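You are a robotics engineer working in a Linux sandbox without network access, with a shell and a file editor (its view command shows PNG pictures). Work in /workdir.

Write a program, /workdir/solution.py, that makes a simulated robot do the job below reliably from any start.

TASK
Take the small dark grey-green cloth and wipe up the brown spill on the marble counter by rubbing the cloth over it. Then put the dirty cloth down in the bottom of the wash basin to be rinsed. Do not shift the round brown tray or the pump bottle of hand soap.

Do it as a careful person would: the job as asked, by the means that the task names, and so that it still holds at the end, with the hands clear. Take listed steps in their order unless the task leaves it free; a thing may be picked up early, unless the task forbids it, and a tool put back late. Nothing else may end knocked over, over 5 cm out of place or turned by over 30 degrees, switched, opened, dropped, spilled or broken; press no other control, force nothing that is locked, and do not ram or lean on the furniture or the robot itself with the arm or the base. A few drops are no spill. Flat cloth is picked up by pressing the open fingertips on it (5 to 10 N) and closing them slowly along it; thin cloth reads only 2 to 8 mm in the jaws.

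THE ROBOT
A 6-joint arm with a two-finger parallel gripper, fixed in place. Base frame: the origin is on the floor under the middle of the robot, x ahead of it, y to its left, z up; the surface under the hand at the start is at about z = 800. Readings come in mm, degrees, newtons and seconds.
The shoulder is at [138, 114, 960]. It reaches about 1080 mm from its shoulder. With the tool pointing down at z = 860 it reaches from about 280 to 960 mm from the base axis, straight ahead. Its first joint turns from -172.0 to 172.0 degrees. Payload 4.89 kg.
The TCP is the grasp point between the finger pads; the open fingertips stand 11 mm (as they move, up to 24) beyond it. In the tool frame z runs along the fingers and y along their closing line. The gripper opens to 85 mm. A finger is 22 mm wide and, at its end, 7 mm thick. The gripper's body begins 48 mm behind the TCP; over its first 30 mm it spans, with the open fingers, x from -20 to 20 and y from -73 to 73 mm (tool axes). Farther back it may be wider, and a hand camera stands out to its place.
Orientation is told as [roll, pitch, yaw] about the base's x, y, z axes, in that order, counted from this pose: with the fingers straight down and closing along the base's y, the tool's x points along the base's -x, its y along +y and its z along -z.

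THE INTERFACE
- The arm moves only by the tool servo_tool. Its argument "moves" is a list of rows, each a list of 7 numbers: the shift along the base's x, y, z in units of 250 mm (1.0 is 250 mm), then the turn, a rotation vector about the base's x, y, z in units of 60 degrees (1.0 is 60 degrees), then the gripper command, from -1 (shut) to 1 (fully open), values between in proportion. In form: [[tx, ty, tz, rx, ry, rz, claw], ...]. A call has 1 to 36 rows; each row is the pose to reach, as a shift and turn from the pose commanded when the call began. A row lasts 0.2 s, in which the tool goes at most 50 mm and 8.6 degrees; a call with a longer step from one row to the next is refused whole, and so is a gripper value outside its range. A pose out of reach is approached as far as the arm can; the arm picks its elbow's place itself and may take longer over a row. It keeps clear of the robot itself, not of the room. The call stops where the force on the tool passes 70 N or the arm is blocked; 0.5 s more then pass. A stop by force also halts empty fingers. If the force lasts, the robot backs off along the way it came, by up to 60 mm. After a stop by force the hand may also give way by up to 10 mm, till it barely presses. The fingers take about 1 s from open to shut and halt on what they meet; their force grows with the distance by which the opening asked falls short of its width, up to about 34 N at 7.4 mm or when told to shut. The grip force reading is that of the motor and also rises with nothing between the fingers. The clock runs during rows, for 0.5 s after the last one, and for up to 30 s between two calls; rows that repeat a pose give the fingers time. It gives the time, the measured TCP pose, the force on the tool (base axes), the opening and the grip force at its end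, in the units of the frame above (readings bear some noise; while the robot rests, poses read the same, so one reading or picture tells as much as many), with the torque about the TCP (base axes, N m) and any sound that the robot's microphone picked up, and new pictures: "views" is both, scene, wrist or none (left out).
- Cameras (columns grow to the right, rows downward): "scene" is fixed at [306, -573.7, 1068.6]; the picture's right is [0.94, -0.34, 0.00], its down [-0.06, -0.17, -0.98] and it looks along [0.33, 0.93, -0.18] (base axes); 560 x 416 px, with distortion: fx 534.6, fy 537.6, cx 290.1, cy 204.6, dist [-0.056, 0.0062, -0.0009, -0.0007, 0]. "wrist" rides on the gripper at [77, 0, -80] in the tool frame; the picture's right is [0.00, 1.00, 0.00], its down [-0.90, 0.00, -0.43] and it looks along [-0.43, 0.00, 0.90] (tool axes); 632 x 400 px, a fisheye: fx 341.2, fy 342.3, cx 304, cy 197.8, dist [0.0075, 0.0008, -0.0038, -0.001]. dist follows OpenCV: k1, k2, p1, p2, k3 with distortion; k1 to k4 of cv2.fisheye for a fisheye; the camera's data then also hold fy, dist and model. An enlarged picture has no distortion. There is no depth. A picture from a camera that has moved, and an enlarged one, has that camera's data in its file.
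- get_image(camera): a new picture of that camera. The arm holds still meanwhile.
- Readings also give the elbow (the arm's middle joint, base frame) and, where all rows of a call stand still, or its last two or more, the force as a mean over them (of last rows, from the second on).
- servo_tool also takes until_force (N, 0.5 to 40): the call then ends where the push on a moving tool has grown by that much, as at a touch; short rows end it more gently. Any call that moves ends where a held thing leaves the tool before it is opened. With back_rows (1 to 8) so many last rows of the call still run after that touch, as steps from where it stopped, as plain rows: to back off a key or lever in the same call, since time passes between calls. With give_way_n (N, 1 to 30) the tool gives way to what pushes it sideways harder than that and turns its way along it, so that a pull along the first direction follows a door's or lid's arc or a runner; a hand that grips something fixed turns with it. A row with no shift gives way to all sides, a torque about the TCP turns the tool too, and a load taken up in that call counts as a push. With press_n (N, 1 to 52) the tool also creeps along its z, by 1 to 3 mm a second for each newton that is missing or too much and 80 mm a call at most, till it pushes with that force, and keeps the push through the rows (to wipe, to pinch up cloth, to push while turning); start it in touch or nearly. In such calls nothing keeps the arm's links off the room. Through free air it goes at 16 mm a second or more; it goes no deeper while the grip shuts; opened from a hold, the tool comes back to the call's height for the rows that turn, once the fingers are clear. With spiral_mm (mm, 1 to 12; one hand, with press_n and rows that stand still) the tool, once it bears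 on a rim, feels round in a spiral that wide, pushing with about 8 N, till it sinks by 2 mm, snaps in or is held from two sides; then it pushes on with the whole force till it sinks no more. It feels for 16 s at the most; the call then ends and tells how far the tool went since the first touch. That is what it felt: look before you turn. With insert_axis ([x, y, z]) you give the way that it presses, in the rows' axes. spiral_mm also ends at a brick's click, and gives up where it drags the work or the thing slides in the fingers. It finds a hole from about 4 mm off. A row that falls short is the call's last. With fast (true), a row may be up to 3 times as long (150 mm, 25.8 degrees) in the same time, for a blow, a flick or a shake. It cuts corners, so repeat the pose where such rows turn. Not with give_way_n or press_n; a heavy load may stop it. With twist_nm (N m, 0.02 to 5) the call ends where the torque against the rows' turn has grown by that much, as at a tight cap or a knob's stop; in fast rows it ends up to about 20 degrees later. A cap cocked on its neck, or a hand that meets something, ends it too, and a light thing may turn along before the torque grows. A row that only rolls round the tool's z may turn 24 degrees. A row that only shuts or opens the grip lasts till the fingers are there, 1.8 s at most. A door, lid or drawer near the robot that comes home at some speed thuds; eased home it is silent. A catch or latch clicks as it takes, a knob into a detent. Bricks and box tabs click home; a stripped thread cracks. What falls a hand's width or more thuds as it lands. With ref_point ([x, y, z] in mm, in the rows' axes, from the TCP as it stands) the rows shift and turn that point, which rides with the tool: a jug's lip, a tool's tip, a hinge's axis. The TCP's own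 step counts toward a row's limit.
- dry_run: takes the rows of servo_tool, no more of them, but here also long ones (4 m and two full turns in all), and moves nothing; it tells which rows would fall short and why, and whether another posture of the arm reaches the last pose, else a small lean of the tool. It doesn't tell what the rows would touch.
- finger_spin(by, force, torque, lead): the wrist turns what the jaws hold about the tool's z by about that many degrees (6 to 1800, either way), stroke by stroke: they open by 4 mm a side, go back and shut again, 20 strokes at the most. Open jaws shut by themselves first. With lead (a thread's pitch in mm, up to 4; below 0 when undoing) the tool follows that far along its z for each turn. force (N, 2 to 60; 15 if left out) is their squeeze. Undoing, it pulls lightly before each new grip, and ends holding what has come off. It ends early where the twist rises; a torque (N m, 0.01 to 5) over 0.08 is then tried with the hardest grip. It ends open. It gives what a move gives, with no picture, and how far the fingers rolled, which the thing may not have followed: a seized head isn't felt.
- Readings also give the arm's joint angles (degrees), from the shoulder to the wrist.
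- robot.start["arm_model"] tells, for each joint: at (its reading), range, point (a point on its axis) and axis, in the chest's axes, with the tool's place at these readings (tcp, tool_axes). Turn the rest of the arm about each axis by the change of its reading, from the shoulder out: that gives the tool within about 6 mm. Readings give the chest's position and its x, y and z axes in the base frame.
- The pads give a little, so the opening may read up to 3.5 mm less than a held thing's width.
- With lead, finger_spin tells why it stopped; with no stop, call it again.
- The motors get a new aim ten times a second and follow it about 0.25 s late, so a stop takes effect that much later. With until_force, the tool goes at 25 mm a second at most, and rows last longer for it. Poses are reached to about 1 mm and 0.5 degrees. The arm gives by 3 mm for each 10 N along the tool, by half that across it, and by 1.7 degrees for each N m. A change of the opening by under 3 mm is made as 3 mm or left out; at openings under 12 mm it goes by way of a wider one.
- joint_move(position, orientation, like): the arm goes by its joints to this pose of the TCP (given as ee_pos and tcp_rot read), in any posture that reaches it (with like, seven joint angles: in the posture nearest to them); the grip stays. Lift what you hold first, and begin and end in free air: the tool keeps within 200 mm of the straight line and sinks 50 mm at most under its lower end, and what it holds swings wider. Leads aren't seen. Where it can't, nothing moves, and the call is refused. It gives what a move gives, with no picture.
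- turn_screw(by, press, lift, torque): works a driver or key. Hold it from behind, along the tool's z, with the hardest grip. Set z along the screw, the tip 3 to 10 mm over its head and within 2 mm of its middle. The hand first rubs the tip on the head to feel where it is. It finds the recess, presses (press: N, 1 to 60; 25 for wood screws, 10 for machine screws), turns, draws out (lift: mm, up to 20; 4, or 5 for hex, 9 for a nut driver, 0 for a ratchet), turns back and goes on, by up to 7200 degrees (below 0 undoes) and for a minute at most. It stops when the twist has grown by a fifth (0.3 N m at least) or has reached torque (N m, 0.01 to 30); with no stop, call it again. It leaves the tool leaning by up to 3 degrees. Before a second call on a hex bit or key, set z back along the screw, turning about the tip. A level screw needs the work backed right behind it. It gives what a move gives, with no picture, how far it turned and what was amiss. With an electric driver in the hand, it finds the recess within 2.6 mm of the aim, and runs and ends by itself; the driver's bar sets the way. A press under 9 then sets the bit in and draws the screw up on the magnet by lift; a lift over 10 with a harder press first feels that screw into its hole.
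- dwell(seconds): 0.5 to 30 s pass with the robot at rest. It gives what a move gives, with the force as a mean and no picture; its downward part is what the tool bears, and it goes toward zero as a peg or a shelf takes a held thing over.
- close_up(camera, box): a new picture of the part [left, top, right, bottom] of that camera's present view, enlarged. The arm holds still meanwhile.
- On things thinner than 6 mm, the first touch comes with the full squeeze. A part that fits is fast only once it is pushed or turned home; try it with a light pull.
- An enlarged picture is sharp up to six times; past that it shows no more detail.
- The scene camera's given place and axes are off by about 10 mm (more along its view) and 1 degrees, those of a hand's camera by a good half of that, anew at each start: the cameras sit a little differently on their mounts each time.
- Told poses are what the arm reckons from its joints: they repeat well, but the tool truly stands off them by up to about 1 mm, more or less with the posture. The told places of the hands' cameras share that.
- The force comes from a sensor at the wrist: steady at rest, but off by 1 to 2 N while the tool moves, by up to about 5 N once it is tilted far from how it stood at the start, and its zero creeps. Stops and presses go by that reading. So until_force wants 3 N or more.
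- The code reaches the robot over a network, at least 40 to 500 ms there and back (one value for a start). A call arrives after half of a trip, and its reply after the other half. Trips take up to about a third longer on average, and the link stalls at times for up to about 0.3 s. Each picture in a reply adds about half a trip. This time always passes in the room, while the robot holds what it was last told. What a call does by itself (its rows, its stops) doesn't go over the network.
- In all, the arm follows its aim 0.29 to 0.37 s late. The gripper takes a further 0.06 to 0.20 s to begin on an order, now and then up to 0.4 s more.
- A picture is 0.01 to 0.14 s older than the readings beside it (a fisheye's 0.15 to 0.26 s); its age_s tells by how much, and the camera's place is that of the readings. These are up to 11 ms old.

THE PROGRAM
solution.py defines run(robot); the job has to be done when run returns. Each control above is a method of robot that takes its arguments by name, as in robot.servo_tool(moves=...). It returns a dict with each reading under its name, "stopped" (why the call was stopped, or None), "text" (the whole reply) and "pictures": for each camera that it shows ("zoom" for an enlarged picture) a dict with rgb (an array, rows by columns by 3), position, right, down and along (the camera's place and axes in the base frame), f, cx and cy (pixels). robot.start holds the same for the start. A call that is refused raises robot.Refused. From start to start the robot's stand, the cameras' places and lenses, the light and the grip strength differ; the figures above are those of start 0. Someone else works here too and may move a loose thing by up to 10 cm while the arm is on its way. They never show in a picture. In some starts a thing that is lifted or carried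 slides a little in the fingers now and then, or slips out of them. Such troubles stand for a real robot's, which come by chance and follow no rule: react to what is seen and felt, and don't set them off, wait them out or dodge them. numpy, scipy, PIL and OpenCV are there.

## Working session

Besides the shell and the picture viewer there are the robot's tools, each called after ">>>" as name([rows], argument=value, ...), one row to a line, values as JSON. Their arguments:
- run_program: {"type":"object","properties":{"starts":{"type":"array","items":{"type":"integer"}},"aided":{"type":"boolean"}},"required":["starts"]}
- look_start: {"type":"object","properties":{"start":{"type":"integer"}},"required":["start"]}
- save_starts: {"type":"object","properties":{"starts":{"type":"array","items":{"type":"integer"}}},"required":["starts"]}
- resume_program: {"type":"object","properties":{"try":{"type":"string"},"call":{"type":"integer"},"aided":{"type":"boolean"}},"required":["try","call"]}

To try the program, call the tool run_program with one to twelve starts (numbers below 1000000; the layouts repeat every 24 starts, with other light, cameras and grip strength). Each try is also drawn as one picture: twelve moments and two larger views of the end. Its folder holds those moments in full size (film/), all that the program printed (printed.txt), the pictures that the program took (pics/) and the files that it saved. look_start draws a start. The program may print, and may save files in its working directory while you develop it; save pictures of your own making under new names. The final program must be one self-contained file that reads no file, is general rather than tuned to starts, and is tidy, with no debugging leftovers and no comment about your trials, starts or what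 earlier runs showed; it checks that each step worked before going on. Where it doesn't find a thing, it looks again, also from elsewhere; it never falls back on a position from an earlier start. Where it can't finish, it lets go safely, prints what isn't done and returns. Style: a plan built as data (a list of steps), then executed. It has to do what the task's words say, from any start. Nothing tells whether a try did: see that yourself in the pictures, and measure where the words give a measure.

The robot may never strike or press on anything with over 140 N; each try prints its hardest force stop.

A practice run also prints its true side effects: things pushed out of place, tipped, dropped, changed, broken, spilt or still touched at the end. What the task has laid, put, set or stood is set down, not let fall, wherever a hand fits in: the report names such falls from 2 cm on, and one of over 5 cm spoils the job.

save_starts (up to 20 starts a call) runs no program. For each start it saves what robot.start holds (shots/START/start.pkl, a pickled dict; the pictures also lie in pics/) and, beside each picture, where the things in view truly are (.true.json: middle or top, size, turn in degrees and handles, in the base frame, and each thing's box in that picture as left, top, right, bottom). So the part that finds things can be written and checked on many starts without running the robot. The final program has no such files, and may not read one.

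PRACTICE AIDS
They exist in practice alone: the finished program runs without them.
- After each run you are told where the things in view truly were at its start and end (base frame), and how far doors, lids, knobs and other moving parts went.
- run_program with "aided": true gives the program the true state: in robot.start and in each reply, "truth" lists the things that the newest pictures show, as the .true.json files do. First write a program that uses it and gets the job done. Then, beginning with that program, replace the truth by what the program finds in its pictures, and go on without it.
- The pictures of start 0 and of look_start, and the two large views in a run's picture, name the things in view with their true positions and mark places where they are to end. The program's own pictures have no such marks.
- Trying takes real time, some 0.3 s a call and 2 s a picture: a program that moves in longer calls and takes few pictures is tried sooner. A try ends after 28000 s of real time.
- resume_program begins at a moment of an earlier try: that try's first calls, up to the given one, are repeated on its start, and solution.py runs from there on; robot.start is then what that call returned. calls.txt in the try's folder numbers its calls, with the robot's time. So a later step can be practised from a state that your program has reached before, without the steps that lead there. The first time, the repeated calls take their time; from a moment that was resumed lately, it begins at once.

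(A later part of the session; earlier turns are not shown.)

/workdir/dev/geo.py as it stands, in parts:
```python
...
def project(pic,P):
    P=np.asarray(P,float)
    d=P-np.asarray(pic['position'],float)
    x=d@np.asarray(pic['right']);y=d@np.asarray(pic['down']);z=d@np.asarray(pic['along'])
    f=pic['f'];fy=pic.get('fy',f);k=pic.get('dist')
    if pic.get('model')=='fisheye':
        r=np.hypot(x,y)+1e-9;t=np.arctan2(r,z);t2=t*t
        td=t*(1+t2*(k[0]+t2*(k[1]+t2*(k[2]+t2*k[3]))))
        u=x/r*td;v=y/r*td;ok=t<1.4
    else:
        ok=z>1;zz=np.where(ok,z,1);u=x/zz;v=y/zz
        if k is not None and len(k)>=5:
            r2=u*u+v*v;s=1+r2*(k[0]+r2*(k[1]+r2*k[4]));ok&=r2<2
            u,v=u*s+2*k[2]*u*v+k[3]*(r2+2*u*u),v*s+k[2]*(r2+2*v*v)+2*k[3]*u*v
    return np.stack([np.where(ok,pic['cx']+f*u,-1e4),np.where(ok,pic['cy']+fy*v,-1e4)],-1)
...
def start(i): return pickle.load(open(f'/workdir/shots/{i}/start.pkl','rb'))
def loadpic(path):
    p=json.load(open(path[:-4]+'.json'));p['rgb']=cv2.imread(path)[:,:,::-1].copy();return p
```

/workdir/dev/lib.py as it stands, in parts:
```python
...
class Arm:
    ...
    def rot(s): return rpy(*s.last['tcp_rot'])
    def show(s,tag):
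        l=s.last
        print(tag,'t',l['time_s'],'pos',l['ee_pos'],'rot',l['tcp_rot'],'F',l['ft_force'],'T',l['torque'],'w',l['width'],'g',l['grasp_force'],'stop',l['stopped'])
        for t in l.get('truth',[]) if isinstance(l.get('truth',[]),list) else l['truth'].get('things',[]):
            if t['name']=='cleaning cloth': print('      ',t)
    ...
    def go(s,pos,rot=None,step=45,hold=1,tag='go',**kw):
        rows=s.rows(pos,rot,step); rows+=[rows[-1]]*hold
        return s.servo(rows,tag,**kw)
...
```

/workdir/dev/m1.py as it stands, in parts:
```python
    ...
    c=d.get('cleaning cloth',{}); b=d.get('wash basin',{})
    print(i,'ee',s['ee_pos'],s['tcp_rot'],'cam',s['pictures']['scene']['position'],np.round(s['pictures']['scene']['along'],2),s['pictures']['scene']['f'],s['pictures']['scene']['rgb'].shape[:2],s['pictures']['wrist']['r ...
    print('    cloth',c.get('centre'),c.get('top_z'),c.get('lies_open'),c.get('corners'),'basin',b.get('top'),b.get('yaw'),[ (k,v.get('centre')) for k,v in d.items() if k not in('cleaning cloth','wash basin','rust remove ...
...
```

```bash
cd /workdir; cat > dev/main.py <<'E'
"""Wipe a spill off the counter with the cloth, then put the cloth down in the basin.

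Everything is found with the hand camera. Lengths are in mm and angles in degrees,
in the base frame. "Hand axes" ride with the tool and match the base axes when the
fingers point straight down: x away from the camera, y along the closing line, z up.
"""
import itertools
from dataclasses import dataclass
from typing import Callable

import cv2
import numpy as np
from scipy.spatial.transform import Rotation

COUNTER_Z = 800.0
CLOTH_Z = COUNTER_Z + 20        # top of a cloth that lies on the counter or the tray
TRAY_RIM_Z = COUNTER_Z + 25
CARRY_Z = COUNTER_Z + 120       # a hanging cloth just clears the tray

OPEN, SHUT = 1.0, -1.0
MAX_ROWS = 36
EMPTY_WIDTH = 1.0               # the jaws read less than this with nothing in them
TOUCH_N, PINCH_N, RUB_N = 5.0, 7.0, 9.0

CAMERA_OFFSET = np.array([-77.0, 0.0, 80.0])
CAMERA_TILT = 25.4
FINGERTIPS = np.array([[0.0, -46.0, -5.0], [0.0, 46.0, -5.0]])
# The open hand above its fingertips, and a cloth hanging from it: balls (x, y, z, radius).
HAND = np.array([[0, -52, 30, 16], [0, 52, 30, 16], [0, -55, 65, 20], [0, 55, 65, 20],
                 [0, 0, 75, 36], [0, 0, 115, 40], [0, 0, 160, 40], [0, 0, 205, 45],
                 [0, 0, 250, 55], [40, 0, 105, 28], [-82, 0, 100, 26]], float)
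HANGING_CLOTH = np.array([[0, 0, -30, 45]], float)
BOTTLE_RADIUS = 40.0
MARGIN = 12.0


class Setback(Exception):
    """An attempt at a step went wrong; the step may be tried again."""


# ---------------------------------------------------------------------------- poses

@dataclass
class Pose:
    pos: np.ndarray
    rot: Rotation

    @classmethod
    def of(cls, pos, yaw=0.0, lean=0.0):
        """Fingers down, then leaning away from the camera, then turned by yaw."""
        return cls(np.array(pos, float), Rotation.from_euler("xyz", [0, -lean, yaw], degrees=True))

    def points(self, offsets):
        return self.pos + self.rot.apply(offsets)

    def shifted(self, offset):
        return Pose(self.points(offset), self.rot)

    def raised_to(self, z):
        return Pose(np.array([*self.pos[:2], max(z, self.pos[2])]), self.rot)

    def gap_to(self, other):
        """The shift and the rotation vector that lead to the other pose."""
        return other.pos - self.pos, (other.rot * self.rot.inv()).as_rotvec(degrees=True)

    def is_near(self, other, distance, angle):
        shift, turn = self.gap_to(other)
        return np.linalg.norm(shift) < distance and np.linalg.norm(turn) < angle


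def interpolate(waypoints, step):
    """Poses along straight lines through the waypoints, at most one row apart."""
    poses = []
    for a, b in zip(waypoints, waypoints[1:]):
        shift, turn = a.gap_to(b)
        n = int(np.ceil(max(np.linalg.norm(shift) / step, np.linalg.norm(turn) / 7.5, 1)))
        poses += [Pose(a.pos + shift * k / n, Rotation.from_rotvec(turn * k / n, degrees=True) * a.rot)
                  for k in range(1, n + 1)]
    return poses


def viewpoint(target, yaw, tilt, distance):
    """The pose from which the camera sees the target above the fingers, tilt degrees off the vertical."""
    sight = Pose.of([0, 0, 0], yaw, tilt).rot.apply([0, 0, -1.0])
    camera = Pose.of(np.asarray(target) - distance * sight, yaw, tilt + 12 - CAMERA_TILT)
    return camera.shifted(-CAMERA_OFFSET)


# ------------------------------------------------------------------------- pictures

def disc(radius):
    return cv2.getStructuringElement(cv2.MORPH_ELLIPSE, (2 * radius + 1, 2 * radius + 1))


def grown(mask, radius):
    return cv2.dilate(mask.astype(np.uint8), disc(radius)) > 0


def despeckled(mask, radius):
    return cv2.morphologyEx(mask.astype(np.uint8), cv2.MORPH_OPEN, disc(radius)) > 0


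@dataclass
class Patch:
    """A region of a picture, laid on a level plane."""
    pixels: np.ndarray
    outline: np.ndarray
    centre: np.ndarray
    area: float
    whole: bool


class View:
    """A picture and its geometry.

    Colours are told relative to the bare marble, which cancels the light and the camera's
    cast: light is the brightness ratio, green and blue are log ratios to the red channel.
    """

    def __init__(self, picture, marble=None):
        self.origin = np.array(picture["position"], float)
        self.axes = np.array([picture["right"], picture["down"], picture["along"]], float)
        self.middle = np.array([picture["cx"], picture["cy"]])
        self.focal = np.array([picture["f"], picture.get("fy", picture["f"])])
        self.angles, self.radii = self.lens_table(picture)
        self.rgb = cv2.GaussianBlur(picture["rgb"].astype(np.float32), (0, 0), 1.3)
        self.size = np.array(self.rgb.shape[1::-1])
        if marble is None:
            brightness = self.rgb.sum(axis=2)
            marble = np.median(self.rgb[brightness > np.median(brightness)], axis=0)
        ratio = (self.rgb / marble).astype(np.float32) + 0.02
        self.light = ratio.mean(axis=2)
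        self.green = np.log(ratio[..., 1] / ratio[..., 0])
        self.blue = np.log(ratio[..., 2] / ratio[..., 0])

    @staticmethod
    def lens_table(picture):
        """Angles off the camera's axis, and how far from the picture's middle they show."""
        k = np.array(picture.get("dist", np.zeros(5)), float)
        if picture.get("model") == "fisheye":
            angles = np.linspace(0, 1.5, 600)
            radii, terms = angles, k[:4]
        else:
            angles = np.linspace(0, 1.0, 600)
            radii, terms = np.tan(angles), k[[0, 1, 4]]
        return angles, radii * np.polyval([*terms[::-1], 1.0], radii ** 2)

    def project(self, points):
        local = (np.asarray(points, float) - self.origin) @ self.axes.T
        off_axis = np.linalg.norm(local[..., :2], axis=-1) + 1e-9
        radius = np.interp(np.arctan2(off_axis, local[..., 2]), self.angles, self.radii)
        return self.middle + self.focal * local[..., :2] * (radius / off_axis)[..., None]

    def rays(self, pixels):
        flat = (np.asarray(pixels, float) - self.middle) / self.focal
        radius = np.linalg.norm(flat, axis=-1, keepdims=True) + 1e-9
        angle = np.interp(radius, self.radii, self.angles)
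        return np.concatenate([flat / radius * np.sin(angle), np.cos(angle)], axis=-1) @ self.axes

    def sample(self, image, points):
        """The image's values at a grid of points in the room; NaN outside the picture."""
        pixels = self.project(points).astype(np.float32)
        return cv2.remap(image.astype(np.float32), pixels, None, cv2.INTER_LINEAR, borderValue=np.nan)

    def region(self, pixels):
        """The mask of the convex hull of these pixels."""
        mask = np.zeros(self.light.shape, np.uint8)
        cv2.fillConvexPoly(mask, cv2.convexHull(np.round(pixels).astype(np.int32)), 1)
        return mask > 0

    def patches(self, mask, z, min_area, max_area):
        """The mask's regions of a fitting area on the plane at height z, largest first."""
        found = []
        for contour in cv2.findContours(mask.astype(np.uint8), cv2.RETR_EXTERNAL, cv2.CHAIN_APPROX_NONE)[0]:
            pixels = contour[:, 0]
            rays = self.rays(pixels)
            if len(pixels) < 12 or rays[:, 2].max() > -0.15:
                continue
            outline = (self.origin + rays * (z - self.origin[2]) / rays[:, 2:])[:, :2].astype(np.float32)
            moments = cv2.moments(outline)
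            area = moments["m00"]
            if min_area < area < max_area:
                centre = np.array([moments["m10"] / area, moments["m01"] / area, z])
                whole = (pixels > 1).all() and (pixels < self.size - 2).all()
                found.append(Patch(pixels, outline, centre, area, whole))
        return sorted(found, key=lambda patch: -patch.area)

    def sighting(self, point):
        """The line of sight to a point, as (origin, direction)."""
        return self.origin, (point - self.origin) / np.linalg.norm(point - self.origin)


def triangulate(sightings, tolerance=15.0):
    """The point on which most lines of sight agree, or None."""
    def meet(lines):
        across = [np.eye(3) - np.outer(d, d) for _, d in lines]
        return np.linalg.solve(sum(across), sum(a @ o for a, (o, _) in zip(across, lines)))

    best = []
    for pair in itertools.combinations(sightings, 2):
        if pair[0][1] @ pair[1][1] < np.cos(np.radians(12)):
            point = meet(pair)
            agreeing = [(o, d) for o, d in sightings if np.linalg.norm(np.cross(point - o, d)) < tolerance]
            best = max(best, agreeing, key=len)
    return meet(best) if len(best) > 1 else None


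def grid(low, high, z, step):
    """Level points from corner to corner; rows run along x and columns along y."""
    x, y = np.meshgrid(np.arange(low[0], high[0], step), np.arange(low[1], high[1], step), indexing="ij")
    return np.stack([x, y, np.full_like(x, z)], axis=-1)


# ------------------------------------------------------------------- finding things

@dataclass
class Ellipse:
    centre: np.ndarray
    to_unit: np.ndarray

    @classmethod
    def around(cls, outline):
        """Fit the outline's convex stretches, leaving out dents where something hides it."""
        hull = cv2.convexHull(outline)
        outer = [p for p in outline if cv2.pointPolygonTest(hull, (float(p[0]), float(p[1])), True) < 4]
        centre, size, angle = cv2.fitEllipse(np.array(outer))
        cos, sin = np.cos(np.radians(angle)), np.sin(np.radians(angle))
        return cls(np.array(centre), np.array([[cos, sin], [-sin, cos]]) * 2 / np.array(size)[:, None])

    def radius(self, points):
        """0 at the centre, 1 on the edge."""
        return np.linalg.norm((np.asarray(points)[..., :2] - self.centre) @ self.to_unit.T, axis=-1)


def surroundings(view, patch):
    inside = view.region(patch.pixels)
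    return grown(inside, 14) & ~grown(inside, 5)


def find_spill(view):
    """A deep brown patch with marble all round it."""
    brown = (view.green < -0.22) & (view.blue < -0.7) & (view.light > 0.12)
    marble = (view.light > 0.5) & (np.abs(view.green) < 0.1) & (view.blue > -0.25)
    for patch in view.patches(grown(despeckled(brown, 1), 2), COUNTER_Z, 600, 40000):
        if patch.whole and marble[surroundings(view, patch)].mean() > 0.7:
            return patch
    return None


def find_basin(view):
    """A large patch that is whiter than the marble."""
    white = (view.blue > 0.1) & (np.abs(view.green) < 0.1) & (view.light > 0.5)
    return next(iter(view.patches(despeckled(white, 3), COUNTER_Z, 50000, 300000)), None)


def sight_drain(view, basin, rim):
    """The line of sight to the darkest broad spot in the basin."""
    bowl = view.region(basin.pixels)
    width = np.sqrt(bowl.sum())
    inner = ~grown(~bowl, int(width / 6))
    if not basin.whole or not inner.any() or rim.radius(basin.centre) > 0.3:
        return None
    darkness = cv2.GaussianBlur(view.light, (0, 0), width / 12) - cv2.GaussianBlur(view.light, (0, 0), width / 30)
    row, column = np.unravel_index(np.argmax(np.where(inner, darkness, -1)), inner.shape)
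    return view.origin, view.rays([column, row])


def sight_pump(view):
    """The line of sight to the soap bottle's mint green head."""
    mint = despeckled((view.green > 0.25) & (view.blue > 0.3) & (view.light > 0.6), 1)
    count, _, stats, centres = cv2.connectedComponentsWithStats(mint.astype(np.uint8))
    if count < 2:
        return None
    largest = 1 + np.argmax(stats[1:, cv2.CC_STAT_AREA])
    left, top, width, height, area = stats[largest]
    whole = min(left, top) > 0 and left + width < view.size[0] and top + height < view.size[1]
    return (view.origin, view.rays(centres[largest])) if whole and area > 150 else None


def find_tray(view):
    """The rim of a large round dark brown patch."""
    brown = (view.light < 0.36) & (cv2.GaussianBlur(view.green, (0, 0), 2) < -0.07)
    for patch in view.patches(despeckled(brown, 4), TRAY_RIM_Z, 20000, 100000):
        rim = Ellipse.around(patch.outline)
        if patch.whole and np.linalg.cond(rim.to_unit) < 1.2:
            return rim
    return None


def cloth_mask(view):
    return (view.green > 0.075) & (view.green < 0.27) & (view.blue > 0.0) & (view.light > 0.1) & (view.light < 0.8)


def find_cloth(view, z, pump=None):
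    """The largest dark grey-green patch. The soap has that colour too, so its bottle is left out."""
    mask = cloth_mask(view)
    if pump is not None:
        turns = np.linspace(0, 2 * np.pi, 16)
        shell = view.project([[pump[0] + BOTTLE_RADIUS * np.cos(a), pump[1] + BOTTLE_RADIUS * np.sin(a), height]
                              for a in turns for height in (COUNTER_Z + 80, pump[2] - 30)])
        mask &= ~view.region(shell)
    mask = ~despeckled(~despeckled(mask, 2), 4)
    return next(iter(view.patches(mask, z, 2000, 70000)), None)


def clear_counter(view, spill):
    """The corners of the box round the spill, up to the counter's edges or to what stands on it."""
    reach, step = 200, 2
    points = grid(spill.centre - reach, spill.centre + reach, COUNTER_Z, step)
    dark = view.sample((view.light < 0.5) & ~grown(view.region(spill.pixels), 6), points) > 0.5
    middle, half = reach // step, 12
    lanes = dark[:, middle - half:middle + half].mean(axis=1), dark[middle - half:middle + half].mean(axis=0)

    def free_run(lane):
        return step * np.argmax(np.append(lane > 0.7, True))

    low = [free_run(lane[middle::-1]) for lane in lanes]
    high = [free_run(lane[middle:]) for lane in lanes]
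    return spill.centre[:2] - low, spill.centre[:2] + high


def brownness(view, points):
    """How much browner than the marble round it each point looks; NaN where hidden or in glare."""
    light = view.sample(view.light, points)
    usual = np.nanpercentile(light, 75) if np.isfinite(light).any() else 1.0
    hidden = grown((view.light < 0.55 * usual) | (view.green > 0.06), 6) | grown(view.light > 1.2 * usual, 4)
    tint = np.where(hidden, np.nan, -cv2.GaussianBlur(view.blue + view.green, (0, 0), 1.5))
    tint = view.sample(tint, points)
    seen = np.isfinite(tint)
    if seen.sum() < 500:
        return np.full(tint.shape, np.nan)
    tint += 0.2 * np.log(light / usual)     # shade alone makes the marble browner
    return tint - np.percentile(tint[seen], 40)


# ------------------------------------------------------------------------- the room

class Room:
    """What is known of the surroundings, and how well the hand clears them."""

    def __init__(self):
        self.rim = None
        self.drain = None
        self.tray = None
        self.pump = None
        self.counter_end = np.inf       # no part of the hand goes far past it: glass can't be seen

    @property
    def floor_z(self):
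        """The basin's floor; taken as shallow where the drain wasn't seen."""
        return COUNTER_Z - 100 if self.drain is None else self.drain[2]

    def basin_bottom(self):
        """A place on the basin's floor, near its lowest point but off the plug."""
        place = self.rim.centre
        if self.drain is not None:
            offset = self.drain[:2] - place
            distance = np.linalg.norm(offset) + 1e-9
            place = place + offset * (distance - 70) / distance
        return np.array([*place, self.floor_z])

    def in_basin(self, point):
        return self.rim.radius(point) < 1

    def ground(self, points):
        """The height of the surface under these points."""
        z = np.full(np.shape(points)[:-1], COUNTER_Z)
        if self.rim is not None:
            z = z - (COUNTER_Z - self.floor_z) * np.sqrt(np.clip(1 - self.rim.radius(points) ** 2.5, 0, 1))
        if self.tray is not None:
            radius = self.tray.radius(points)
            z = np.where(radius < 1.08, np.interp(radius, [0.8, 0.95], [COUNTER_Z + 5, TRAY_RIM_Z]), z)
        return z

    def clearance(self, pose, balls=HAND):
        centres, radii = pose.points(balls[:, :3]), balls[:, 3]
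        gaps = [centres[:, 2] - self.ground(centres), self.counter_end + 30 - centres[:, 1]]
        if self.pump is not None:
            offsets = centres - self.pump
            offsets[:, 2] = np.maximum(offsets[:, 2] + 15, 0)
            gaps.append(np.linalg.norm(offsets, axis=1) - BOTTLE_RADIUS)
        return np.min(np.array(gaps) - radii)

    def route(self, start, goal, balls):
        """Waypoints to the goal: straight if that is clear, else lifted as little as it takes."""
        wanted = min(MARGIN, self.clearance(start, balls), self.clearance(goal, balls)) - 2
        routes = [[start, goal]]
        routes += [[start, start.raised_to(z), goal.raised_to(z), goal] for z in np.arange(CARRY_Z, 1150, 40)]
        for route in routes:
            if all(self.clearance(pose, balls) >= wanted for pose in interpolate(route, 20)):
                return route[1:]
        raise Setback("no clear way for the hand")

    def pinches(self, cloth):
        """Poses for pinching the cloth along its length, best first."""
        spreads, directions = np.linalg.eigh(np.cov(cloth.outline.T))
        slimness = min(np.sqrt(spreads[1] / spreads[0]) - 1, 0.5)
        square_on = (np.degrees(np.arctan2(directions[1, 0], directions[0, 0])) + 90) % 180 - 90
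        rated = []
        for turn, lean, dx, dy in itertools.product(range(-90, 91, 15), (12, 0, 20), (0, -12, 12), (0, -12, 12)):
            yaw = square_on + turn
            if abs(yaw) > 100:
                continue
            pose = Pose.of(Pose.of(cloth.centre, yaw).points([dx, dy, 0]), yaw, lean)
            tips = pose.points(FINGERTIPS)
            under_tips = self.ground(tips)
            room = min(self.clearance(pose), self.clearance(pose.shifted([0, 0, 60])))
            if room < 0:
                continue
            cost = (slimness * abs(turn) / 8 + abs(yaw) / 45 + abs(lean - 12) / 12 + np.hypot(dx, dy) / 12
                    + np.ptp(under_tips) / 5 + max(0, MARGIN - room) / 2)
            if self.drain is not None:
                to_plug = np.linalg.norm(np.linspace(*tips, 7)[:, :2] - self.drain[:2], axis=1).min()
                cost += max(0, 45 - to_plug) / 5
            rated.append((cost, pose))
        return [pose for _, pose in sorted(rated, key=lambda pair: pair[0])]


# -------------------------------------------------------------------------- the arm

class Arm:
    """Moves in absolute poses, on top of the robot's relative rows."""

    def __init__(self, robot):
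        self.robot = robot
        self.reading = robot.start
        self.claw = OPEN

    @property
    def pose(self):
        return Pose(np.array(self.reading["ee_pos"], float),
                    Rotation.from_euler("xyz", self.reading["tcp_rot"], degrees=True))

    @property
    def holding(self):
        return self.claw == SHUT and self.reading["width"] > EMPTY_WIDTH

    def rows(self, poses):
        gaps = [self.pose.gap_to(pose) for pose in poses]
        return [[*map(float, shift / 250), *map(float, turn / 60), self.claw] for shift, turn in gaps]

    def reaches(self, pose):
        return "would fall short" not in self.robot.dry_run(moves=self.rows([pose]))

    def follow(self, waypoints, step, **options):
        """Go through the waypoints. Tells why the arm stopped early, or None."""
        was_holding = self.holding
        poses = interpolate([self.pose, *waypoints], step)
        for first in range(0, len(poses), MAX_ROWS):
            if not self.pose.is_near(poses[first], step + 4, 8.3):
                return "the arm fell short"
            self.reading = self.robot.servo_tool(moves=self.rows(poses[first:first + MAX_ROWS]), **options)
            if was_holding and not self.holding:
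                raise Setback("the cloth slipped out of the fingers")
            if self.reading["stopped"]:
                return self.reading["stopped"]
        return None

    def move(self, *waypoints, step=45):
        """A move through free air, which has to arrive."""
        stopped = self.follow([*waypoints, waypoints[-1]], step)
        if stopped or not self.pose.is_near(waypoints[-1], 12, 4):
            raise Setback(f"the hand didn't get where it was sent ({stopped or 'out of reach'})")

    def feel(self, depth, force=TOUCH_N):
        """Advance along the fingers until they meet something."""
        if not self.follow([self.pose.shifted([0, 0, -depth])], 5, until_force=force):
            raise Setback("the hand met nothing")

    def rub(self, corners):
        """Slide through the corners (x, y) while pressing down."""
        for _ in range(3):
            self.reading = self.reading
        here = self.pose
        path = interpolate([here, here, here] + [Pose(np.array([*xy, here.pos[2]]), here.rot) for xy in corners], 12)
        for first in range(0, len(path), MAX_ROWS):
            level = [Pose(np.array([*pose.pos[:2], self.pose.pos[2]]), self.pose.rot)
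                     for pose in path[first:first + MAX_ROWS]]
            self.reading = self.robot.servo_tool(moves=self.rows(level), press_n=RUB_N)
            if not self.holding:
                raise Setback("the cloth slipped out of the fingers")
            if self.reading["stopped"]:
                raise Setback(f"the rubbing was stopped ({self.reading['stopped']})")

    def grip(self, claw, stages=1, **options):
        """Open or shut the fingers in so many stages, without moving the hand."""
        claws = [self.claw] * 2 + list(np.linspace(self.claw, claw, stages + 1)[1:]) + [claw] * 2
        self.reading = self.robot.servo_tool(moves=[[0.0] * 6 + [float(c)] for c in claws], **options)
        self.claw = claw

    def picture(self):
        return self.robot.get_image(camera="wrist")["pictures"]["wrist"]


# -------------------------------------------------------------------------- the job

LOOKOUTS = [Pose.of([500, 150, 1150], 0, 8), Pose.of([500, 200, 1150], 35, 15), Pose.of([480, 0, 1180], -25, 12),
            Pose.of([400, 150, 1200], 10, -5), Pose.of([600, 200, 1150], 15, 15)]
SIDES = (50, 0, 25, -30, 75)    # the directions from which a thing is looked at, in this order


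class Job:
    """The steps of the job, each with a check that it worked."""

    def __init__(self, robot):
        self.arm = Arm(robot)
        self.room = Room()
        self.marble = None
        self.views = []
        self.spill = None
        self.wiping_box = None
        self.marble_points = None
        self.marble_pattern = None
        self.dirt = None
        self.cloth_at = None

    def look(self, pose=None):
        if pose is not None:
            self.travel(pose)
        self.views.append(View(self.arm.picture(), self.marble))
        return self.views[-1]

    def looks(self, target, yaws, tilt, distance):
        """Views of the target from each of these sides where the hand can go."""
        for yaw in yaws:
            pose = viewpoint(target, yaw, tilt, distance)
            if self.room.clearance(pose) > MARGIN and self.arm.reaches(pose):
                yield self.look(pose)

    def travel(self, goal):
        holding = self.arm.holding
        balls = np.vstack([HAND, HANGING_CLOTH]) if holding else HAND
        self.arm.move(*self.room.route(self.arm.pose, goal, balls), step=30 if holding else 45)

    def back_off(self):
        """Draw the hand back along the fingers to the carrying height."""
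        pose = self.arm.pose
        rise = CARRY_Z - pose.pos[2]
        if rise > 5:
            self.arm.move(pose.shifted([0, 0, min(rise, 40)]), step=12)
            self.arm.move(self.arm.pose.shifted([0, 0, max(rise - 40, 0)]), step=25)

    # -- survey

    def survey(self):
        spill = basin = None
        self.arm.move(self.arm.pose.raised_to(1100))
        for lookout in LOOKOUTS:
            view = self.look(lookout)
            seen = find_spill(view)
            if spill is None and seen is not None:
                spill = seen
                self.marble = np.median(view.rgb[surroundings(view, spill)], axis=0)
            basin = basin or find_basin(view)
            cloth = find_cloth(view, CLOTH_Z)
            if cloth is not None:
                self.cloth_at = cloth.centre
            if spill and basin and self.cloth_at is not None:
                break
        if not (spill and basin):
            raise Setback("the spill or the basin isn't in sight")
        self.measure_basin(basin.centre)
        self.measure_spill(spill.centre)

    def measure_basin(self, place):
        for view in self.looks(place, (0, 30, -30), 14, 440):
            basin = find_basin(view)
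            if basin is None or not basin.whole:
                continue
            self.room.rim = Ellipse.around(basin.outline)
            basins = [(v, find_basin(v)) for v in self.views]
            sightings = [sight_drain(v, b, self.room.rim) for v, b in basins if b is not None]
            drain = triangulate([s for s in sightings if s is not None])
            if drain is not None and self.room.rim.radius(drain) < 0.8 and 60 < COUNTER_Z - drain[2] < 260:
                self.room.drain = drain
                return

    def measure_spill(self, place):
        for view in self.looks(place, (0, 30, -30), 10, 300):
            spill = find_spill(view)
            if spill is None or np.linalg.norm(spill.centre - place) > 40:
                continue
            low, high = clear_counter(view, spill)
            self.room.counter_end = high[1]
            self.wiping_box = low + 45, high - 45
            self.marble_points = grid(np.maximum(spill.outline.min(axis=0) - 35, low + 12),
                                      np.minimum(spill.outline.max(axis=0) + 35, high - 12), COUNTER_Z, 2.0)
            self.marble_pattern = np.nan_to_num(brownness(view, self.marble_points))
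            self.spill, self.dirt = spill, spill.outline
            return

    def knows_the_counter(self):
        return self.spill is not None and self.room.rim is not None

    # -- picking up the cloth

    def locate_cloth(self):
        """Look where the cloth was last, then all round; it has to be seen from two sides."""
        elsewhere = [self.spill.centre + [150, 0, 0], self.room.basin_bottom(), self.spill.centre,
                     self.spill.centre - [0, 250, 0]]
        for place in ([] if self.cloth_at is None else [self.cloth_at]) + elsewhere:
            cloth = self.cloth_near(place)
            if cloth is not None:
                return cloth
        raise Setback("the cloth isn't in sight")

    def cloth_near(self, place):
        room, views = self.room, []
        deep = room.in_basin(place)
        for view in self.looks(place, SIDES, 20 if deep else 30, 440 if deep else 370):
            views.append(view)
            self.update_obstacles(views)
            seen = [(v, find_cloth(v, place[2], room.pump)) for v in views]
            seen = [(v, cloth) for v, cloth in seen if cloth is not None and cloth.whole]
            if len(views) > 1 and not seen:
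                return None
            centre = triangulate([v.sighting(cloth.centre) for v, cloth in seen[-2:]], 20)
            if centre is not None and seen[-1][0] is view:
                z = max(centre[2], room.floor_z + 15) if room.in_basin(centre) else CLOTH_Z
                if abs(centre[2] - z) < 50:
                    return find_cloth(view, z, room.pump)
        return None

    def update_obstacles(self, views):
        pump = triangulate([s for s in map(sight_pump, views) if s is not None])
        if pump is not None and 100 < pump[2] - COUNTER_Z < 300:
            self.room.pump = pump
        self.room.tray = find_tray(views[-1]) or self.room.tray

    def choose_pinch(self, cloth):
        self.cloth_at = cloth.centre
        for pose in self.room.pinches(cloth)[:60]:
            if self.arm.reaches(pose.shifted([0, 0, 60])):
                return pose
        raise Setback("the hand has no room to take the cloth")

    def pick_up_cloth(self):
        self.let_go()
        cloth = self.locate_cloth()
        pinch = self.choose_pinch(cloth)
        for _ in range(3):
            cloth = find_cloth(self.look(pinch.shifted([-15, 0, 85])), cloth.centre[2], self.room.pump)
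            if cloth is None:
                raise Setback("the cloth is no longer there")
            planned, pinch = pinch, self.choose_pinch(cloth)
            if pinch.is_near(planned, 20, 20):
                break
        self.travel(pinch.shifted([0, 0, 55]))
        self.arm.feel(110)
        if not self.sees_cloth_between_fingers():
            raise Setback("the fingers came down beside the cloth")
        self.arm.grip(SHUT, stages=12, press_n=PINCH_N)
        self.back_off()

    def sees_cloth_between_fingers(self):
        view = self.look()
        points = self.arm.pose.points(grid([-15, -25], [15, 25], -8.0, 5.0).reshape(-1, 3))
        return np.nanmean(view.sample(cloth_mask(view), points[None])) > 0.4

    def holds_cloth(self):
        return self.arm.holding

    # -- wiping

    def strokes(self):
        """Corners of a path: to and fro in lanes over the dirt, then once over all that it may have smeared."""
        corners = []
        for inset, overrun, passes in ((15, 8, 2), (2, 22, 1)):
            low = np.maximum(self.dirt.min(axis=0) + [inset, -overrun], self.wiping_box[0])
            high = np.minimum(self.dirt.max(axis=0) - [inset, -overrun], self.wiping_box[1])
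            if high[0] < low[0]:
                low[0] = high[0] = (low[0] + high[0]) / 2
            lanes = np.linspace(low[0], high[0], int(np.ceil((high[0] - low[0]) / 28)) + 1)
            ends = [low[1], high[1]]
            for x in lanes if passes == 2 else lanes[::-1]:
                corners += [(x, ends[k % 2]) for k in range(passes + 1)]
                ends = ends[::-1] if passes % 2 else ends
        return corners

    def wipe(self):
        corners = self.strokes()
        self.travel(Pose.of([*corners[0], COUNTER_Z + 95]))
        self.arm.feel(100)
        self.arm.rub(corners[1:])
        self.back_off()

    def counter_is_clean(self):
        """Look past the held cloth, from as many places as it takes to see the whole wiped patch."""
        x, y = self.spill.centre[:2]
        maps = []
        for place in ([x + 55, y, 1000], [x + 45, y - 150, 930], [x + 20, y - 40, 1000], [x + 80, y, 960]):
            maps.append(brownness(self.look(Pose.of(place)), self.marble_points) - np.maximum(self.marble_pattern, 0))
            stain = np.fmin.reduce(maps)
            if len(maps) > 1 and np.isfinite(stain).mean() > 0.93:
                break
        dirty = despeckled(np.nan_to_num(stain) > 0.07, 1)
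        if dirty.sum() > 10:
            self.dirt = self.marble_points[dirty][:, :2]
        return dirty.sum() <= 10 and np.isfinite(stain).mean() > 0.7

    # -- putting the cloth down

    def put_cloth_in_basin(self):
        self.travel(Pose.of(self.room.basin_bottom() + [0, 0, 105]))
        self.arm.feel(175, force=4)
        self.let_go()

    def let_go(self):
        """Leave the hand open and up. A cloth in it is first set down on what lies below."""
        if self.arm.holding:
            self.cloth_at = self.place_below()
            if self.arm.pose.pos[2] - self.cloth_at[2] > 45:
                self.arm.feel(self.arm.pose.pos[2] - self.cloth_at[2] + 60, force=4)
            self.arm.grip(OPEN, stages=6)
        self.back_off()
        if self.arm.claw != OPEN:
            self.arm.grip(OPEN)

    def place_below(self):
        pos = self.arm.pose.pos
        return np.array([*pos[:2], self.room.ground(pos) + 20])

    def cloth_is_in_basin(self):
        bottom = self.room.basin_bottom() + [0, 0, 25]
        for view in self.looks(bottom, (0, 30), 15, 400):
            cloth = find_cloth(view, bottom[2], self.room.pump)
            if cloth is not None:
                self.cloth_at = cloth.centre
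                return np.linalg.norm(cloth.centre - bottom) < 50
        return False

    def hand_is_clear(self):
        return not self.arm.holding and self.arm.pose.pos[2] > CARRY_Z - 15


# ------------------------------------------------------------------------- the plan

@dataclass
class Step:
    name: str
    do: Callable
    check: Callable
    tries: int
    needs_cloth: bool = False
    later_steps_need_it: bool = False


PICK_UP = Step("pick up the cloth", Job.pick_up_cloth, Job.holds_cloth, tries=5, later_steps_need_it=True)
PLAN = [
    Step("find the spill and the basin", Job.survey, Job.knows_the_counter, tries=2, later_steps_need_it=True),
    PICK_UP,
    Step("wipe up the spill", Job.wipe, Job.counter_is_clean, tries=5, needs_cloth=True),
    Step("put the cloth down in the basin", Job.put_cloth_in_basin, Job.cloth_is_in_basin, tries=5, needs_cloth=True),
]
CLEAR_HAND = Step("take the hand clear", Job.let_go, Job.hand_is_clear, tries=3)


def execute(step, job, refused):
    """Do a step until its check passes. Tells whether it did."""
    for _ in range(step.tries):
        if step.needs_cloth and not job.holds_cloth() and not execute(PICK_UP, job, refused):
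            return False
        try:
            step.do(job)
            if step.check(job):
                return True
            print(f"{step.name}: not done yet")
        except (Setback, refused) as trouble:
            print(f"{step.name}: {trouble}")
            if job.arm.claw == SHUT and not job.arm.holding:
                job.cloth_at = job.place_below()
    return False


def run(robot):
    job = Job(robot)
    undone = []
    for index, step in enumerate(PLAN):
        if not execute(step, job, robot.Refused):
            undone += PLAN[index:] if step.later_steps_need_it else [step]
            if step.later_steps_need_it:
                break
    if not execute(CLEAR_HAND, job, robot.Refused):
        undone.append(CLEAR_HAND)
    print("Not done: " + "; ".join(step.name for step in undone) if undone else "Done.")
E
python3 - <<'E'
s=open('/workdir/dev/main.py').read()
s=s.replace("""        for _ in range(3):
            self.reading = self.reading
""","")
open('/workdir/dev/main.py','w').write(s)
E
cat > dev/t1.py <<'E'
import sys;sys.path.insert(0,'dev')
from geo import loadpic
from main import *
import glob,time
np.set_printoptions(precision=0,suppress=True)
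S=[1,2,3,4,5,6,7,9,16,18,20,23]
def off(s): return np.array([*({0:(50,0),1:(0,-50),2:(0,0)}[s%3] if s<12 else (0,0)),0])
for s in S:
    P=[loadpic(f) for f in sorted(glob.glob(f'runs/006_start{s}/pics/*wrist.png'))[1:7]]; o=off(s)
    v=View(P[0]); sp=find_spill(v); m=np.median(v.rgb[surroundings(v,sp)],axis=0)
    b0=find_basin(v); c0=find_cloth(v,CLOTH_Z)
    V=[View(p,m) for p in P]
    rim=Ellipse.around(b0.outline); sd=sight_drain(v,b0,rim); dr=sd[0]+sd[1]*(646-sd[0][2])/sd[1][2]
    pump=triangulate([x for x in map(sight_pump,(V[1],V[3])) if x is not None])
    cl=[find_cloth(x,CLOTH_Z,pump) for x in V]; sp2=find_spill(V[2]); lo,hi=clear_counter(V[2],sp2)
    tr=[find_tray(V[i]) for i in (1,3)]
    ct=triangulate([V[i].sighting(cl[i].centre) for i in (1,3)])
    r=Room(); r.rim=rim;r.pump=pump;r.tray=tr[1];r.counter_end=hi[1];r.drain=dr; t=time.time(); p=r.pinches(cl[4])[0]; t=time.time()-t
    print(s,'sp',(sp.centre-o)[:2],(sp2.centre-o)[:2],'box',lo-o[:2],hi-o[:2],'rim',rim.centre-o[:2],'dr',(dr-o)[:2],'pump',pump-o,'tray',[None if x is None else np.r_[x.centre-o[:2],1/np.linalg.norm(x.to_unit,axis=1)] for x in tr])
    print('   cloth',*[(c.centre-o-[770,491,0])[:2] if c else None for c in [c0]+cl[1:]],ct-o,int(cl[4].area),'pinch',p.pos-o,p.rot.as_euler('xyz',degrees=True),round(r.clearance(p)),round(t,2))
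E
python3 dev/t1.py | sed 's/array//g; s/\. / /g; s/\.\]/]/g'
```

```text
1 sp [532 461] [533 464] box [331 262] [697 596] rim [709 116] dr [819 106] pump [864 519 982] tray [([826., 481., 132., 136]), ([818., 489., 132., 138])]
   cloth [-10 -15] [ -3 -10] [-7 -4] [-8 -3] [-3 -2] [-3 -2] [773 488 804] 10107 pinch [767 489 820] [  0 -12  13] 17 0.11
2 sp [535 467] [537 470] box [335 268] [699 602] rim [715 122] dr [826 115] pump [861 525 986] tray [([825., 490., 133., 137]), ([824., 496., 134., 138])]
   cloth [-6 -7] [-3 -2] [-4  3] [-3  3] [-2  4] [-1  3] [772 494 811] 9537 pinch [768 495 820] [ -0 -12  11] 12 0.1
3 sp [541 468] [540 466] box [456 264] [704 600] rim [724 121] dr [838 114] pump [859 522 995] tray [([833., 495., 136., 139]), ([833., 494., 136., 140])]
   cloth [ 6 -1] [3 1] [ 5 -0] [ 3 -0] [ 2 -1] [ 3 -1] [772 491 823] 10530 pinch [772 490 820] [ -0 -20  14] 22 0.09
4 sp [539 475] [539 471] box [337 269] [707 609] rim [724 123] dr [836 115] pump [863 528 996] tray [([831., 496., 138., 142]), ([830., 498., 139., 143])]
   cloth [5 3] [0 3] [9 5] [0 5] [8 5] [10  5] [772 495 818] 11610 pinch [778 496 820] [  0 -20  12] 22 0.09
5 sp [541 476] [540 476] box [338 274] [700 608] rim [719 131] dr [832 125] pump [855 530 992] tray [([824., 501., 133., 137]), ([830., 503., 135., 138])]
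   cloth [2 4] [-4  7] [-2  7] [ 3 10] [0 8] [1 8] [769 500 821] 9393 pinch [770 499 820] [  0 -20   9] 20 0.1
6 sp [529 464] [534 467] box [332 265] [696 599] rim [712 124] dr [824 116] pump [858 524 984] tray [([823., 488., 132., 136]), ([820., 494., 132., 136])]
   cloth [-15  -2] [-5 -6] [-8  2] [-6  0] [-7 -0] [-7 -1] [770 491 808] 9409 pinch [763 491 820] [ -0 -12  12] 15 0.1
7 sp [539 455] [542 460] box [340 258] [700 588] rim [717 118] dr [826 112] pump [863 515 987] tray [([836., 487., 132., 135]), ([829., 486., 132., 137])]
   cloth [ -6 -18] [ 8 -6] [-4 -7] [ 3 -7] [ 2 -5] [ 1 -6] [776 485 818] 9125 pinch [772 486 820] [  0 -12  13] 11 0.19
9 sp [546 465] [546 470] box [344 268] [704 598] rim [723 127] dr [837 124] pump [860 525 992] tray [([834., 500., 132., 135]), ([836., 499., 133., 136])]
   cloth [ 4 -6] [6 7] [-1  3] [10  5] [4 3] [3 2] [775 496 826] 8570 pinch [774 494 820] [  0 -20   8] 22 0.2
16 sp [535 472] [536 471] box [334 269] [702 607] rim [722 122] dr [834 114] pump [859 528 994] tray [([826., 491., 137., 140]), ([826., 497., 137., 141])]
   cloth [-1  1] [-5 -2] [3 6] [-3  3] [2 5] [5 5] [770 494 812] 10757 pinch [772 496 820] [  0 -20  13] 24 0.11
18 sp [546 461] [545 467] box [343 265] [707 599] rim [725 118] dr [836 110] pump [859 521 994] tray [([836., 496., 134., 137]), ([835., 493., 134., 138])]
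   cloth [  4 -14] [8 4] [ 3 -1] [8 1] [7 2] [7 1] [775 492 825] 9627 pinch [777 493 820] [  0 -20  12] 18 0.09
20 sp [532 450] [534 458] box [332 256] [694 588] rim [712 109] dr [824 104] pump [866 514 983] tray [([831., 480., 131., 135]), ([822., 484., 132., 137])]
   cloth [-11 -23] [  3 -13] [-9 -9] [-5 -9] [-8 -9] [ -7 -10] [776 482 807] 8987 pinch [762 482 820] [  0 -12  12] 23 0.1
23 sp [535 463] [538 461] box [336 259] [704 597] rim [720 114] dr [831 108] pump [865 518 993] tray [([835., 485., 135., 140]), ([828., 487., 136., 141])]
   cloth [-3 -8] [ 5 -8] [ 5 -4] [-1 -7] [ 4 -7] [ 6 -7] [775 485 814] 11080 pinch [774 484 820] [  0 -12  14] 12 0.16
```

```bash
cd /workdir; python3 - <<'E'
s=open('dev/main.py').read()
s=s.replace("""        spreads, directions = np.linalg.eigh(np.cov(cloth.outline.T))
        slimness = min(np.sqrt(spreads[1] / spreads[0]) - 1, 0.5)
        square_on = (np.degrees(np.arctan2(directions[1, 0], directions[0, 0])) + 90) % 180 - 90
""","""        _, sides, angle = cv2.minAreaRect(cloth.outline)
        slimness = min(max(sides) / min(sides) - 1, 0.5)
        square_on = (angle + (0 if sides[0] > sides[1] else 90)) % 180 - 90
""")
s=s.replace("(12, 0, 20), (0, -12, 12), (0, -12, 12)","(15, 0, 22), (0, -12, 12), (0, -12, 12)")
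s=s.replace("abs(lean - 12) / 12","abs(lean - 15) / 10")
s=s.replace("Pose.of(cloth.centre, yaw).points([dx, dy, 0])","Pose.of(cloth.centre, yaw).points([dx - lean / 4, dy, 0])")
s=s.replace("""    dark = view.sample((view.light < 0.5) & ~grown(view.region(spill.pixels), 6), points) > 0.5
""","""    bare = view.sample((view.light > 0.5) | grown(view.region(spill.pixels), 6), points) > 0.5
""")
s=s.replace("lanes = dark[:, middle - half:middle + half].mean(axis=1), dark[middle - half:middle + half].mean(axis=0)","lanes = bare[:, middle - half:middle + half].mean(axis=1), bare[middle - half:middle + half].mean(axis=0)")
s=s.replace("np.append(lane > 0.7, True)","np.append(lane < 0.3, True)")
open('dev/main.py','w').write(s)
E
python3 dev/t1.py | sed 's/array//g; s/\. / /g; s/\.\]/]/g' | grep -o "box.*rim\|pinch.*" | paste - -
cat > dev/wrap.py <<'E'


# ---- development wrapper
class Logged:
    def __init__(s, robot):
        s._r = robot; s.start = robot.start; s.Refused = robot.Refused; s.f = open("log.txt", "w"); s.n = 0
    def __getattr__(s, name):
        fn = getattr(s._r, name)
        def call(**kw):
            r = fn(**kw); s.n += 1
            if name == "dry_run":
                s.f.write(f"{s.n} dry {r['text'][:60]}\n")
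            else:
                c = [(t['centre'], t['top_z'], t['lies_open']) for t in r.get('truth', []) if t['name'] == 'cleaning cloth']
                o = {k: v for k, v in kw.items() if k != 'moves'}
                s.f.write(f"{s.n} {name[:5]} {o} n={len(kw.get('moves', []))} t={r.get('time_s')} {r.get('ee_pos')} {r.get('tcp_rot')} F={r.get('ft_force')} w={r.get('width')} {c} {(r['stopped'] or '')[:90]}\n")
            s.f.flush()
            return r
        return call
_run = run
def run(robot):
    _run(Logged(robot))
E
cat dev/main.py dev/wrap.py > solution.py
```

```text
box [453 262] [695 596] rim	pinch [763 488 820] [  0 -15   6] 26 0.11
box [453 268] [699 602] rim	pinch [765 494 820] [  0 -15   6] 21 0.11
box [456 264] [704 600] rim	pinch [768 490 820] [  0 -15   7] 17 0.15
box [451 269] [707 609] rim	pinch [774 495 820] [  0 -15   7] 16 0.11
box [452 274] [700 608] rim	pinch [767 499 820] [  0 -15   6] 14 0.12
box [450 265] [696 599] rim	pinch [759 490 820] [ -0 -15   7] 25 0.11
box [454 258] [700 588] rim	pinch [768 485 820] [  0 -15   7] 21 0.11
box [454 268] [704 598] rim	pinch [770 493 820] [  0 -15   6] 16 0.1
box [452 269] [702 607] rim	pinch [768 495 820] [ -0 -15   7] 18 0.1
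box [451 265] [707 599] rim	pinch [773 492 820] [  0 -15   6] 12 0.1
box [454 256] [694 588] rim	pinch [759 481 820] [  0 -15   6] 28 0.13
box [452 259] [704 597] rim	pinch [771 484 820] [  0 -15   7] 21 0.11
```

>>> run_program(starts=[30,31,32,33], aided=true)

```text
start 30: the program ran to its end; ended at 163 s after 128 calls; force stops 0; side effects: none; picture: runs/008_start30/film.png
truly, at the start (base frame, mm): cleaning cloth middle [820.0, 491.0, 814.0], its own corners [[770.0, 548.0, 816.0], [773.0, 556.0, 821.0], [853.0, 552.0, 806.0], [854.0, 541.0, 805.0]], 18% lying open; wash basin top [820.0, 124.0, 648.0], turned -90.0 degrees
truly, at the end (base frame, mm): cleaning cloth middle [833.0, 116.0, 662.0], its own corners [[781.0, 147.0, 653.0], [790.0, 160.0, 651.0], [860.0, 143.0, 643.0], [846.0, 137.0, 643.0]], 13% lying open; wash basin top [820.0, 124.0, 648.0], turned -90.0 degrees; tap lever middle [951.0, 302.0, 931.0], turned to -0.0 degrees (shut 0.0, open 25.0); tap temperature swivel middle [962.0, 328.0, 923.0], turned to 14.0 degrees (shut -40.0, open 40.0); pop-up waste middle [882.0, 116.0, 646.0], slid to -0.0 (shut 0.0, open 11.0); round tray middle [880.0, 495.0, 812.0], turned -90.0 degrees; pump collar middle [915.0, 521.0, 883.0], turned -68.0 degrees; soap pump middle [914.0, 522.0, 980.0], slid to -0.0 (shut 0.0, open 12.0); hand soap bottle middle [915.0, 521.0, 871.0], turned -68.0 degrees; rust remover trigger middle [583.0, -249.0, 1025.0], turned to -0.0 degrees (shut 0.0, open 20.0)
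truly, parts that move: rust remover trigger turns from 0 (shut) to 20 (open) degrees: -0 at the start, -0 to -0 on the way, -0 at the end; tap lever turns from 0 (shut) to 25 (open) degrees: -0 at the start, -0 to -0 on the way, -0 at the end; tap temperature swivel turns from -40 (shut) to 40 (open) degrees: 14 at the start, 14 to 14 on the way, 14 at the end; soap pump slides from 0 (shut) to 12 (open) mm: -0 at the start, -0 to -0 on the way, -0 at the end; left towel ring turns from 0 (shut) to 90 (open) degrees: 0 at the start, 0 to 0 on the way, 0 at the end; pop-up waste slides from 0 (shut) to 11 (open) mm: -0 at the start, -0 to -0 on the way, -0 at the end
pick up the cloth: the cloth isn't in sight
Done.

start 31: the program ran to its end; ended at 44 s after 30 calls; force stops 0; side effects: none; picture: runs/008_start31/film.png
truly, at the start (base frame, mm): cleaning cloth middle [770.0, 441.0, 814.0], its own corners [[720.0, 498.0, 816.0], [723.0, 506.0, 821.0], [803.0, 502.0, 806.0], [804.0, 491.0, 805.0]], 18% lying open; wash basin top [770.0, 73.0, 648.0], turned -90.0 degrees; left towel ring middle [404.0, 394.0, 657.0], turned to 0.0 degrees (shut 0.0, open 90.0)
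truly, at the end (base frame, mm): cleaning cloth middle [770.0, 441.0, 814.0], its own corners [[720.0, 498.0, 816.0], [723.0, 506.0, 821.0], [803.0, 502.0, 806.0], [804.0, 491.0, 805.0]], 18% lying open; wash basin top [770.0, 73.0, 648.0], turned -90.0 degrees; soap pump middle [864.0, 472.0, 980.0], slid to -0.0 (shut 0.0, open 12.0); pump collar middle [865.0, 470.0, 883.0], turned -68.0 degrees; round tray middle [830.0, 445.0, 812.0], turned -90.0 degrees; hand soap bottle middle [865.0, 470.0, 871.0], turned -68.0 degrees; left towel ring middle [404.0, 394.0, 657.0], turned to 0.0 degrees (shut 0.0, open 90.0); tap lever middle [901.0, 252.0, 931.0], turned to -0.0 degrees (shut 0.0, open 25.0); tap temperature swivel middle [912.0, 278.0, 923.0], turned to 14.0 degrees (shut -40.0, open 40.0)
truly, parts that move: left towel ring turns from 0 (shut) to 90 (open) degrees: 0 at the start, 0 to 0 on the way, 0 at the end; tap lever turns from 0 (shut) to 25 (open) degrees: -0 at the start, -0 to -0 on the way, -0 at the end; rust remover trigger turns from 0 (shut) to 20 (open) degrees: -0 at the start, -0 to -0 on the way, -0 at the end; soap pump slides from 0 (shut) to 12 (open) mm: -0 at the start, -0 to -0 on the way, -0 at the end; tap temperature swivel turns from -40 (shut) to 40 (open) degrees: 14 at the start, 14 to 14 on the way, 14 at the end
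find the spill and the basin: not done yet
find the spill and the basin: not done yet
Not done: find the spill and the basin; pick up the cloth; wipe up the spill; put the cloth down in the basin

start 32: the program ran to its end; ended at 35 s after 30 calls; force stops 0; side effects: none; picture: runs/008_start32/film.png
truly, at the start (base frame, mm): cleaning cloth middle [770.0, 491.0, 814.0], its own corners [[720.0, 548.0, 816.0], [723.0, 556.0, 821.0], [803.0, 552.0, 806.0], [804.0, 541.0, 805.0]], 18% lying open; wash basin top [770.0, 123.0, 648.0], turned -90.0 degrees; rust remover trigger middle [533.0, -249.0, 1025.0], turned to -0.0 degrees (shut 0.0, open 20.0); rust remover middle [525.0, -285.0, 935.0], turned -102.0 degrees; surface cleaner trigger middle [561.0, -385.0, 1025.0], turned to -0.0 degrees (shut 0.0, open 20.0); sponge middle [670.0, -330.0, 816.0]; surface cleaner middle [550.0, -420.0, 935.0], turned -108.0 degrees; nail brush middle [800.0, -340.0, 817.0], turned -75.0 degrees; glass cleaner trigger middle [569.0, -529.0, 1025.0], turned to -0.0 degrees (shut 0.0, open 20.0)
truly, at the end (base frame, mm): cleaning cloth middle [770.0, 491.0, 814.0], its own corners [[720.0, 548.0, 816.0], [723.0, 556.0, 821.0], [803.0, 552.0, 806.0], [804.0, 541.0, 805.0]], 18% lying open; wash basin top [770.0, 123.0, 648.0], turned -90.0 degrees; soap pump middle [864.0, 522.0, 980.0], slid to -0.0 (shut 0.0, open 12.0); pump collar middle [865.0, 520.0, 883.0], turned -68.0 degrees; round tray middle [831.0, 495.0, 812.0], turned -90.0 degrees; hand soap bottle middle [865.0, 520.0, 871.0], turned -68.0 degrees; tap lever middle [901.0, 302.0, 931.0], turned to -0.0 degrees (shut 0.0, open 25.0); left towel ring middle [404.0, 444.0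, 657.0], turned to 0.0 degrees (shut 0.0, open 90.0)
truly, parts that move: rust remover trigger turns from 0 (shut) to 20 (open) degrees: -0 at the start, -0 to -0 on the way, -0 at the end; surface cleaner trigger turns from 0 (shut) to 20 (open) degrees: -0 at the start, -0 to -0 on the way, -0 at the end; glass cleaner trigger turns from 0 (shut) to 20 (open) degrees: -0 at the start, -0 to -0 on the way, -0 at the end; tap lever turns from 0 (shut) to 25 (open) degrees: -0 at the start, -0 to -0 on the way, -0 at the end; soap pump slides from 0 (shut) to 12 (open) mm: -0 at the start, -0 to -0 on the way, -0 at the end; left towel ring turns from 0 (shut) to 90 (open) degrees: 0 at the start, 0 to 0 on the way, 0 at the end
find the spill and the basin: not done yet
find the spill and the basin: not done yet
Not done: find the spill and the basin; pick up the cloth; wipe up the spill; put the cloth down in the basin

start 33: the program ran to its end; ended at 90 s after 56 calls; force stops 0; side effects: none; picture: runs/008_start33/film.png
truly, at the start (base frame, mm): cleaning cloth middle [820.0, 491.0, 814.0], its own corners [[770.0, 548.0, 816.0], [773.0, 556.0, 821.0], [853.0, 552.0, 806.0], [854.0, 541.0, 805.0]], 18% lying open; wash basin top [820.0, 124.0, 648.0], turned -90.0 degrees
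truly, at the end (base frame, mm): cleaning cloth middle [827.0, 112.0, 663.0], its own corners [[778.0, 151.0, 663.0], [787.0, 159.0, 653.0], [852.0, 143.0, 643.0], [850.0, 137.0, 645.0]], 14% lying open; tap lever middle [951.0, 302.0, 931.0], turned to -0.0 degrees (shut 0.0, open 25.0); pop-up waste middle [882.0, 116.0, 646.0], slid to -0.0 (shut 0.0, open 11.0); round tray middle [880.0, 495.0, 812.0], turned -90.0 degrees; pump collar middle [915.0, 521.0, 883.0], turned -68.0 degrees; soap pump middle [914.0, 522.0, 980.0], slid to -0.0 (shut 0.0, open 12.0); hand soap bottle middle [915.0, 521.0, 871.0], turned -68.0 degrees; rust remover trigger middle [583.0, -249.0, 1025.0], turned to -0.0 degrees (shut 0.0, open 20.0)
truly, parts that move: rust remover trigger turns from 0 (shut) to 20 (open) degrees: -0 at the start, -0 to -0 on the way, -0 at the end; tap lever turns from 0 (shut) to 25 (open) degrees: -0 at the start, -0 to -0 on the way, -0 at the end; soap pump slides from 0 (shut) to 12 (open) mm: -0 at the start, -0 to -0 on the way, -0 at the end; left towel ring turns from 0 (shut) to 90 (open) degrees: 0 at the start, 0 to 0 on the way, 0 at the end; tap temperature swivel turns from -40 (shut) to 40 (open) degrees: 14 at the start, 14 to 14 on the way, 14 at the end; pop-up waste slides from 0 (shut) to 11 (open) mm: -0 at the start, -0 to -0 on the way, -0 at the end
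Done.
```

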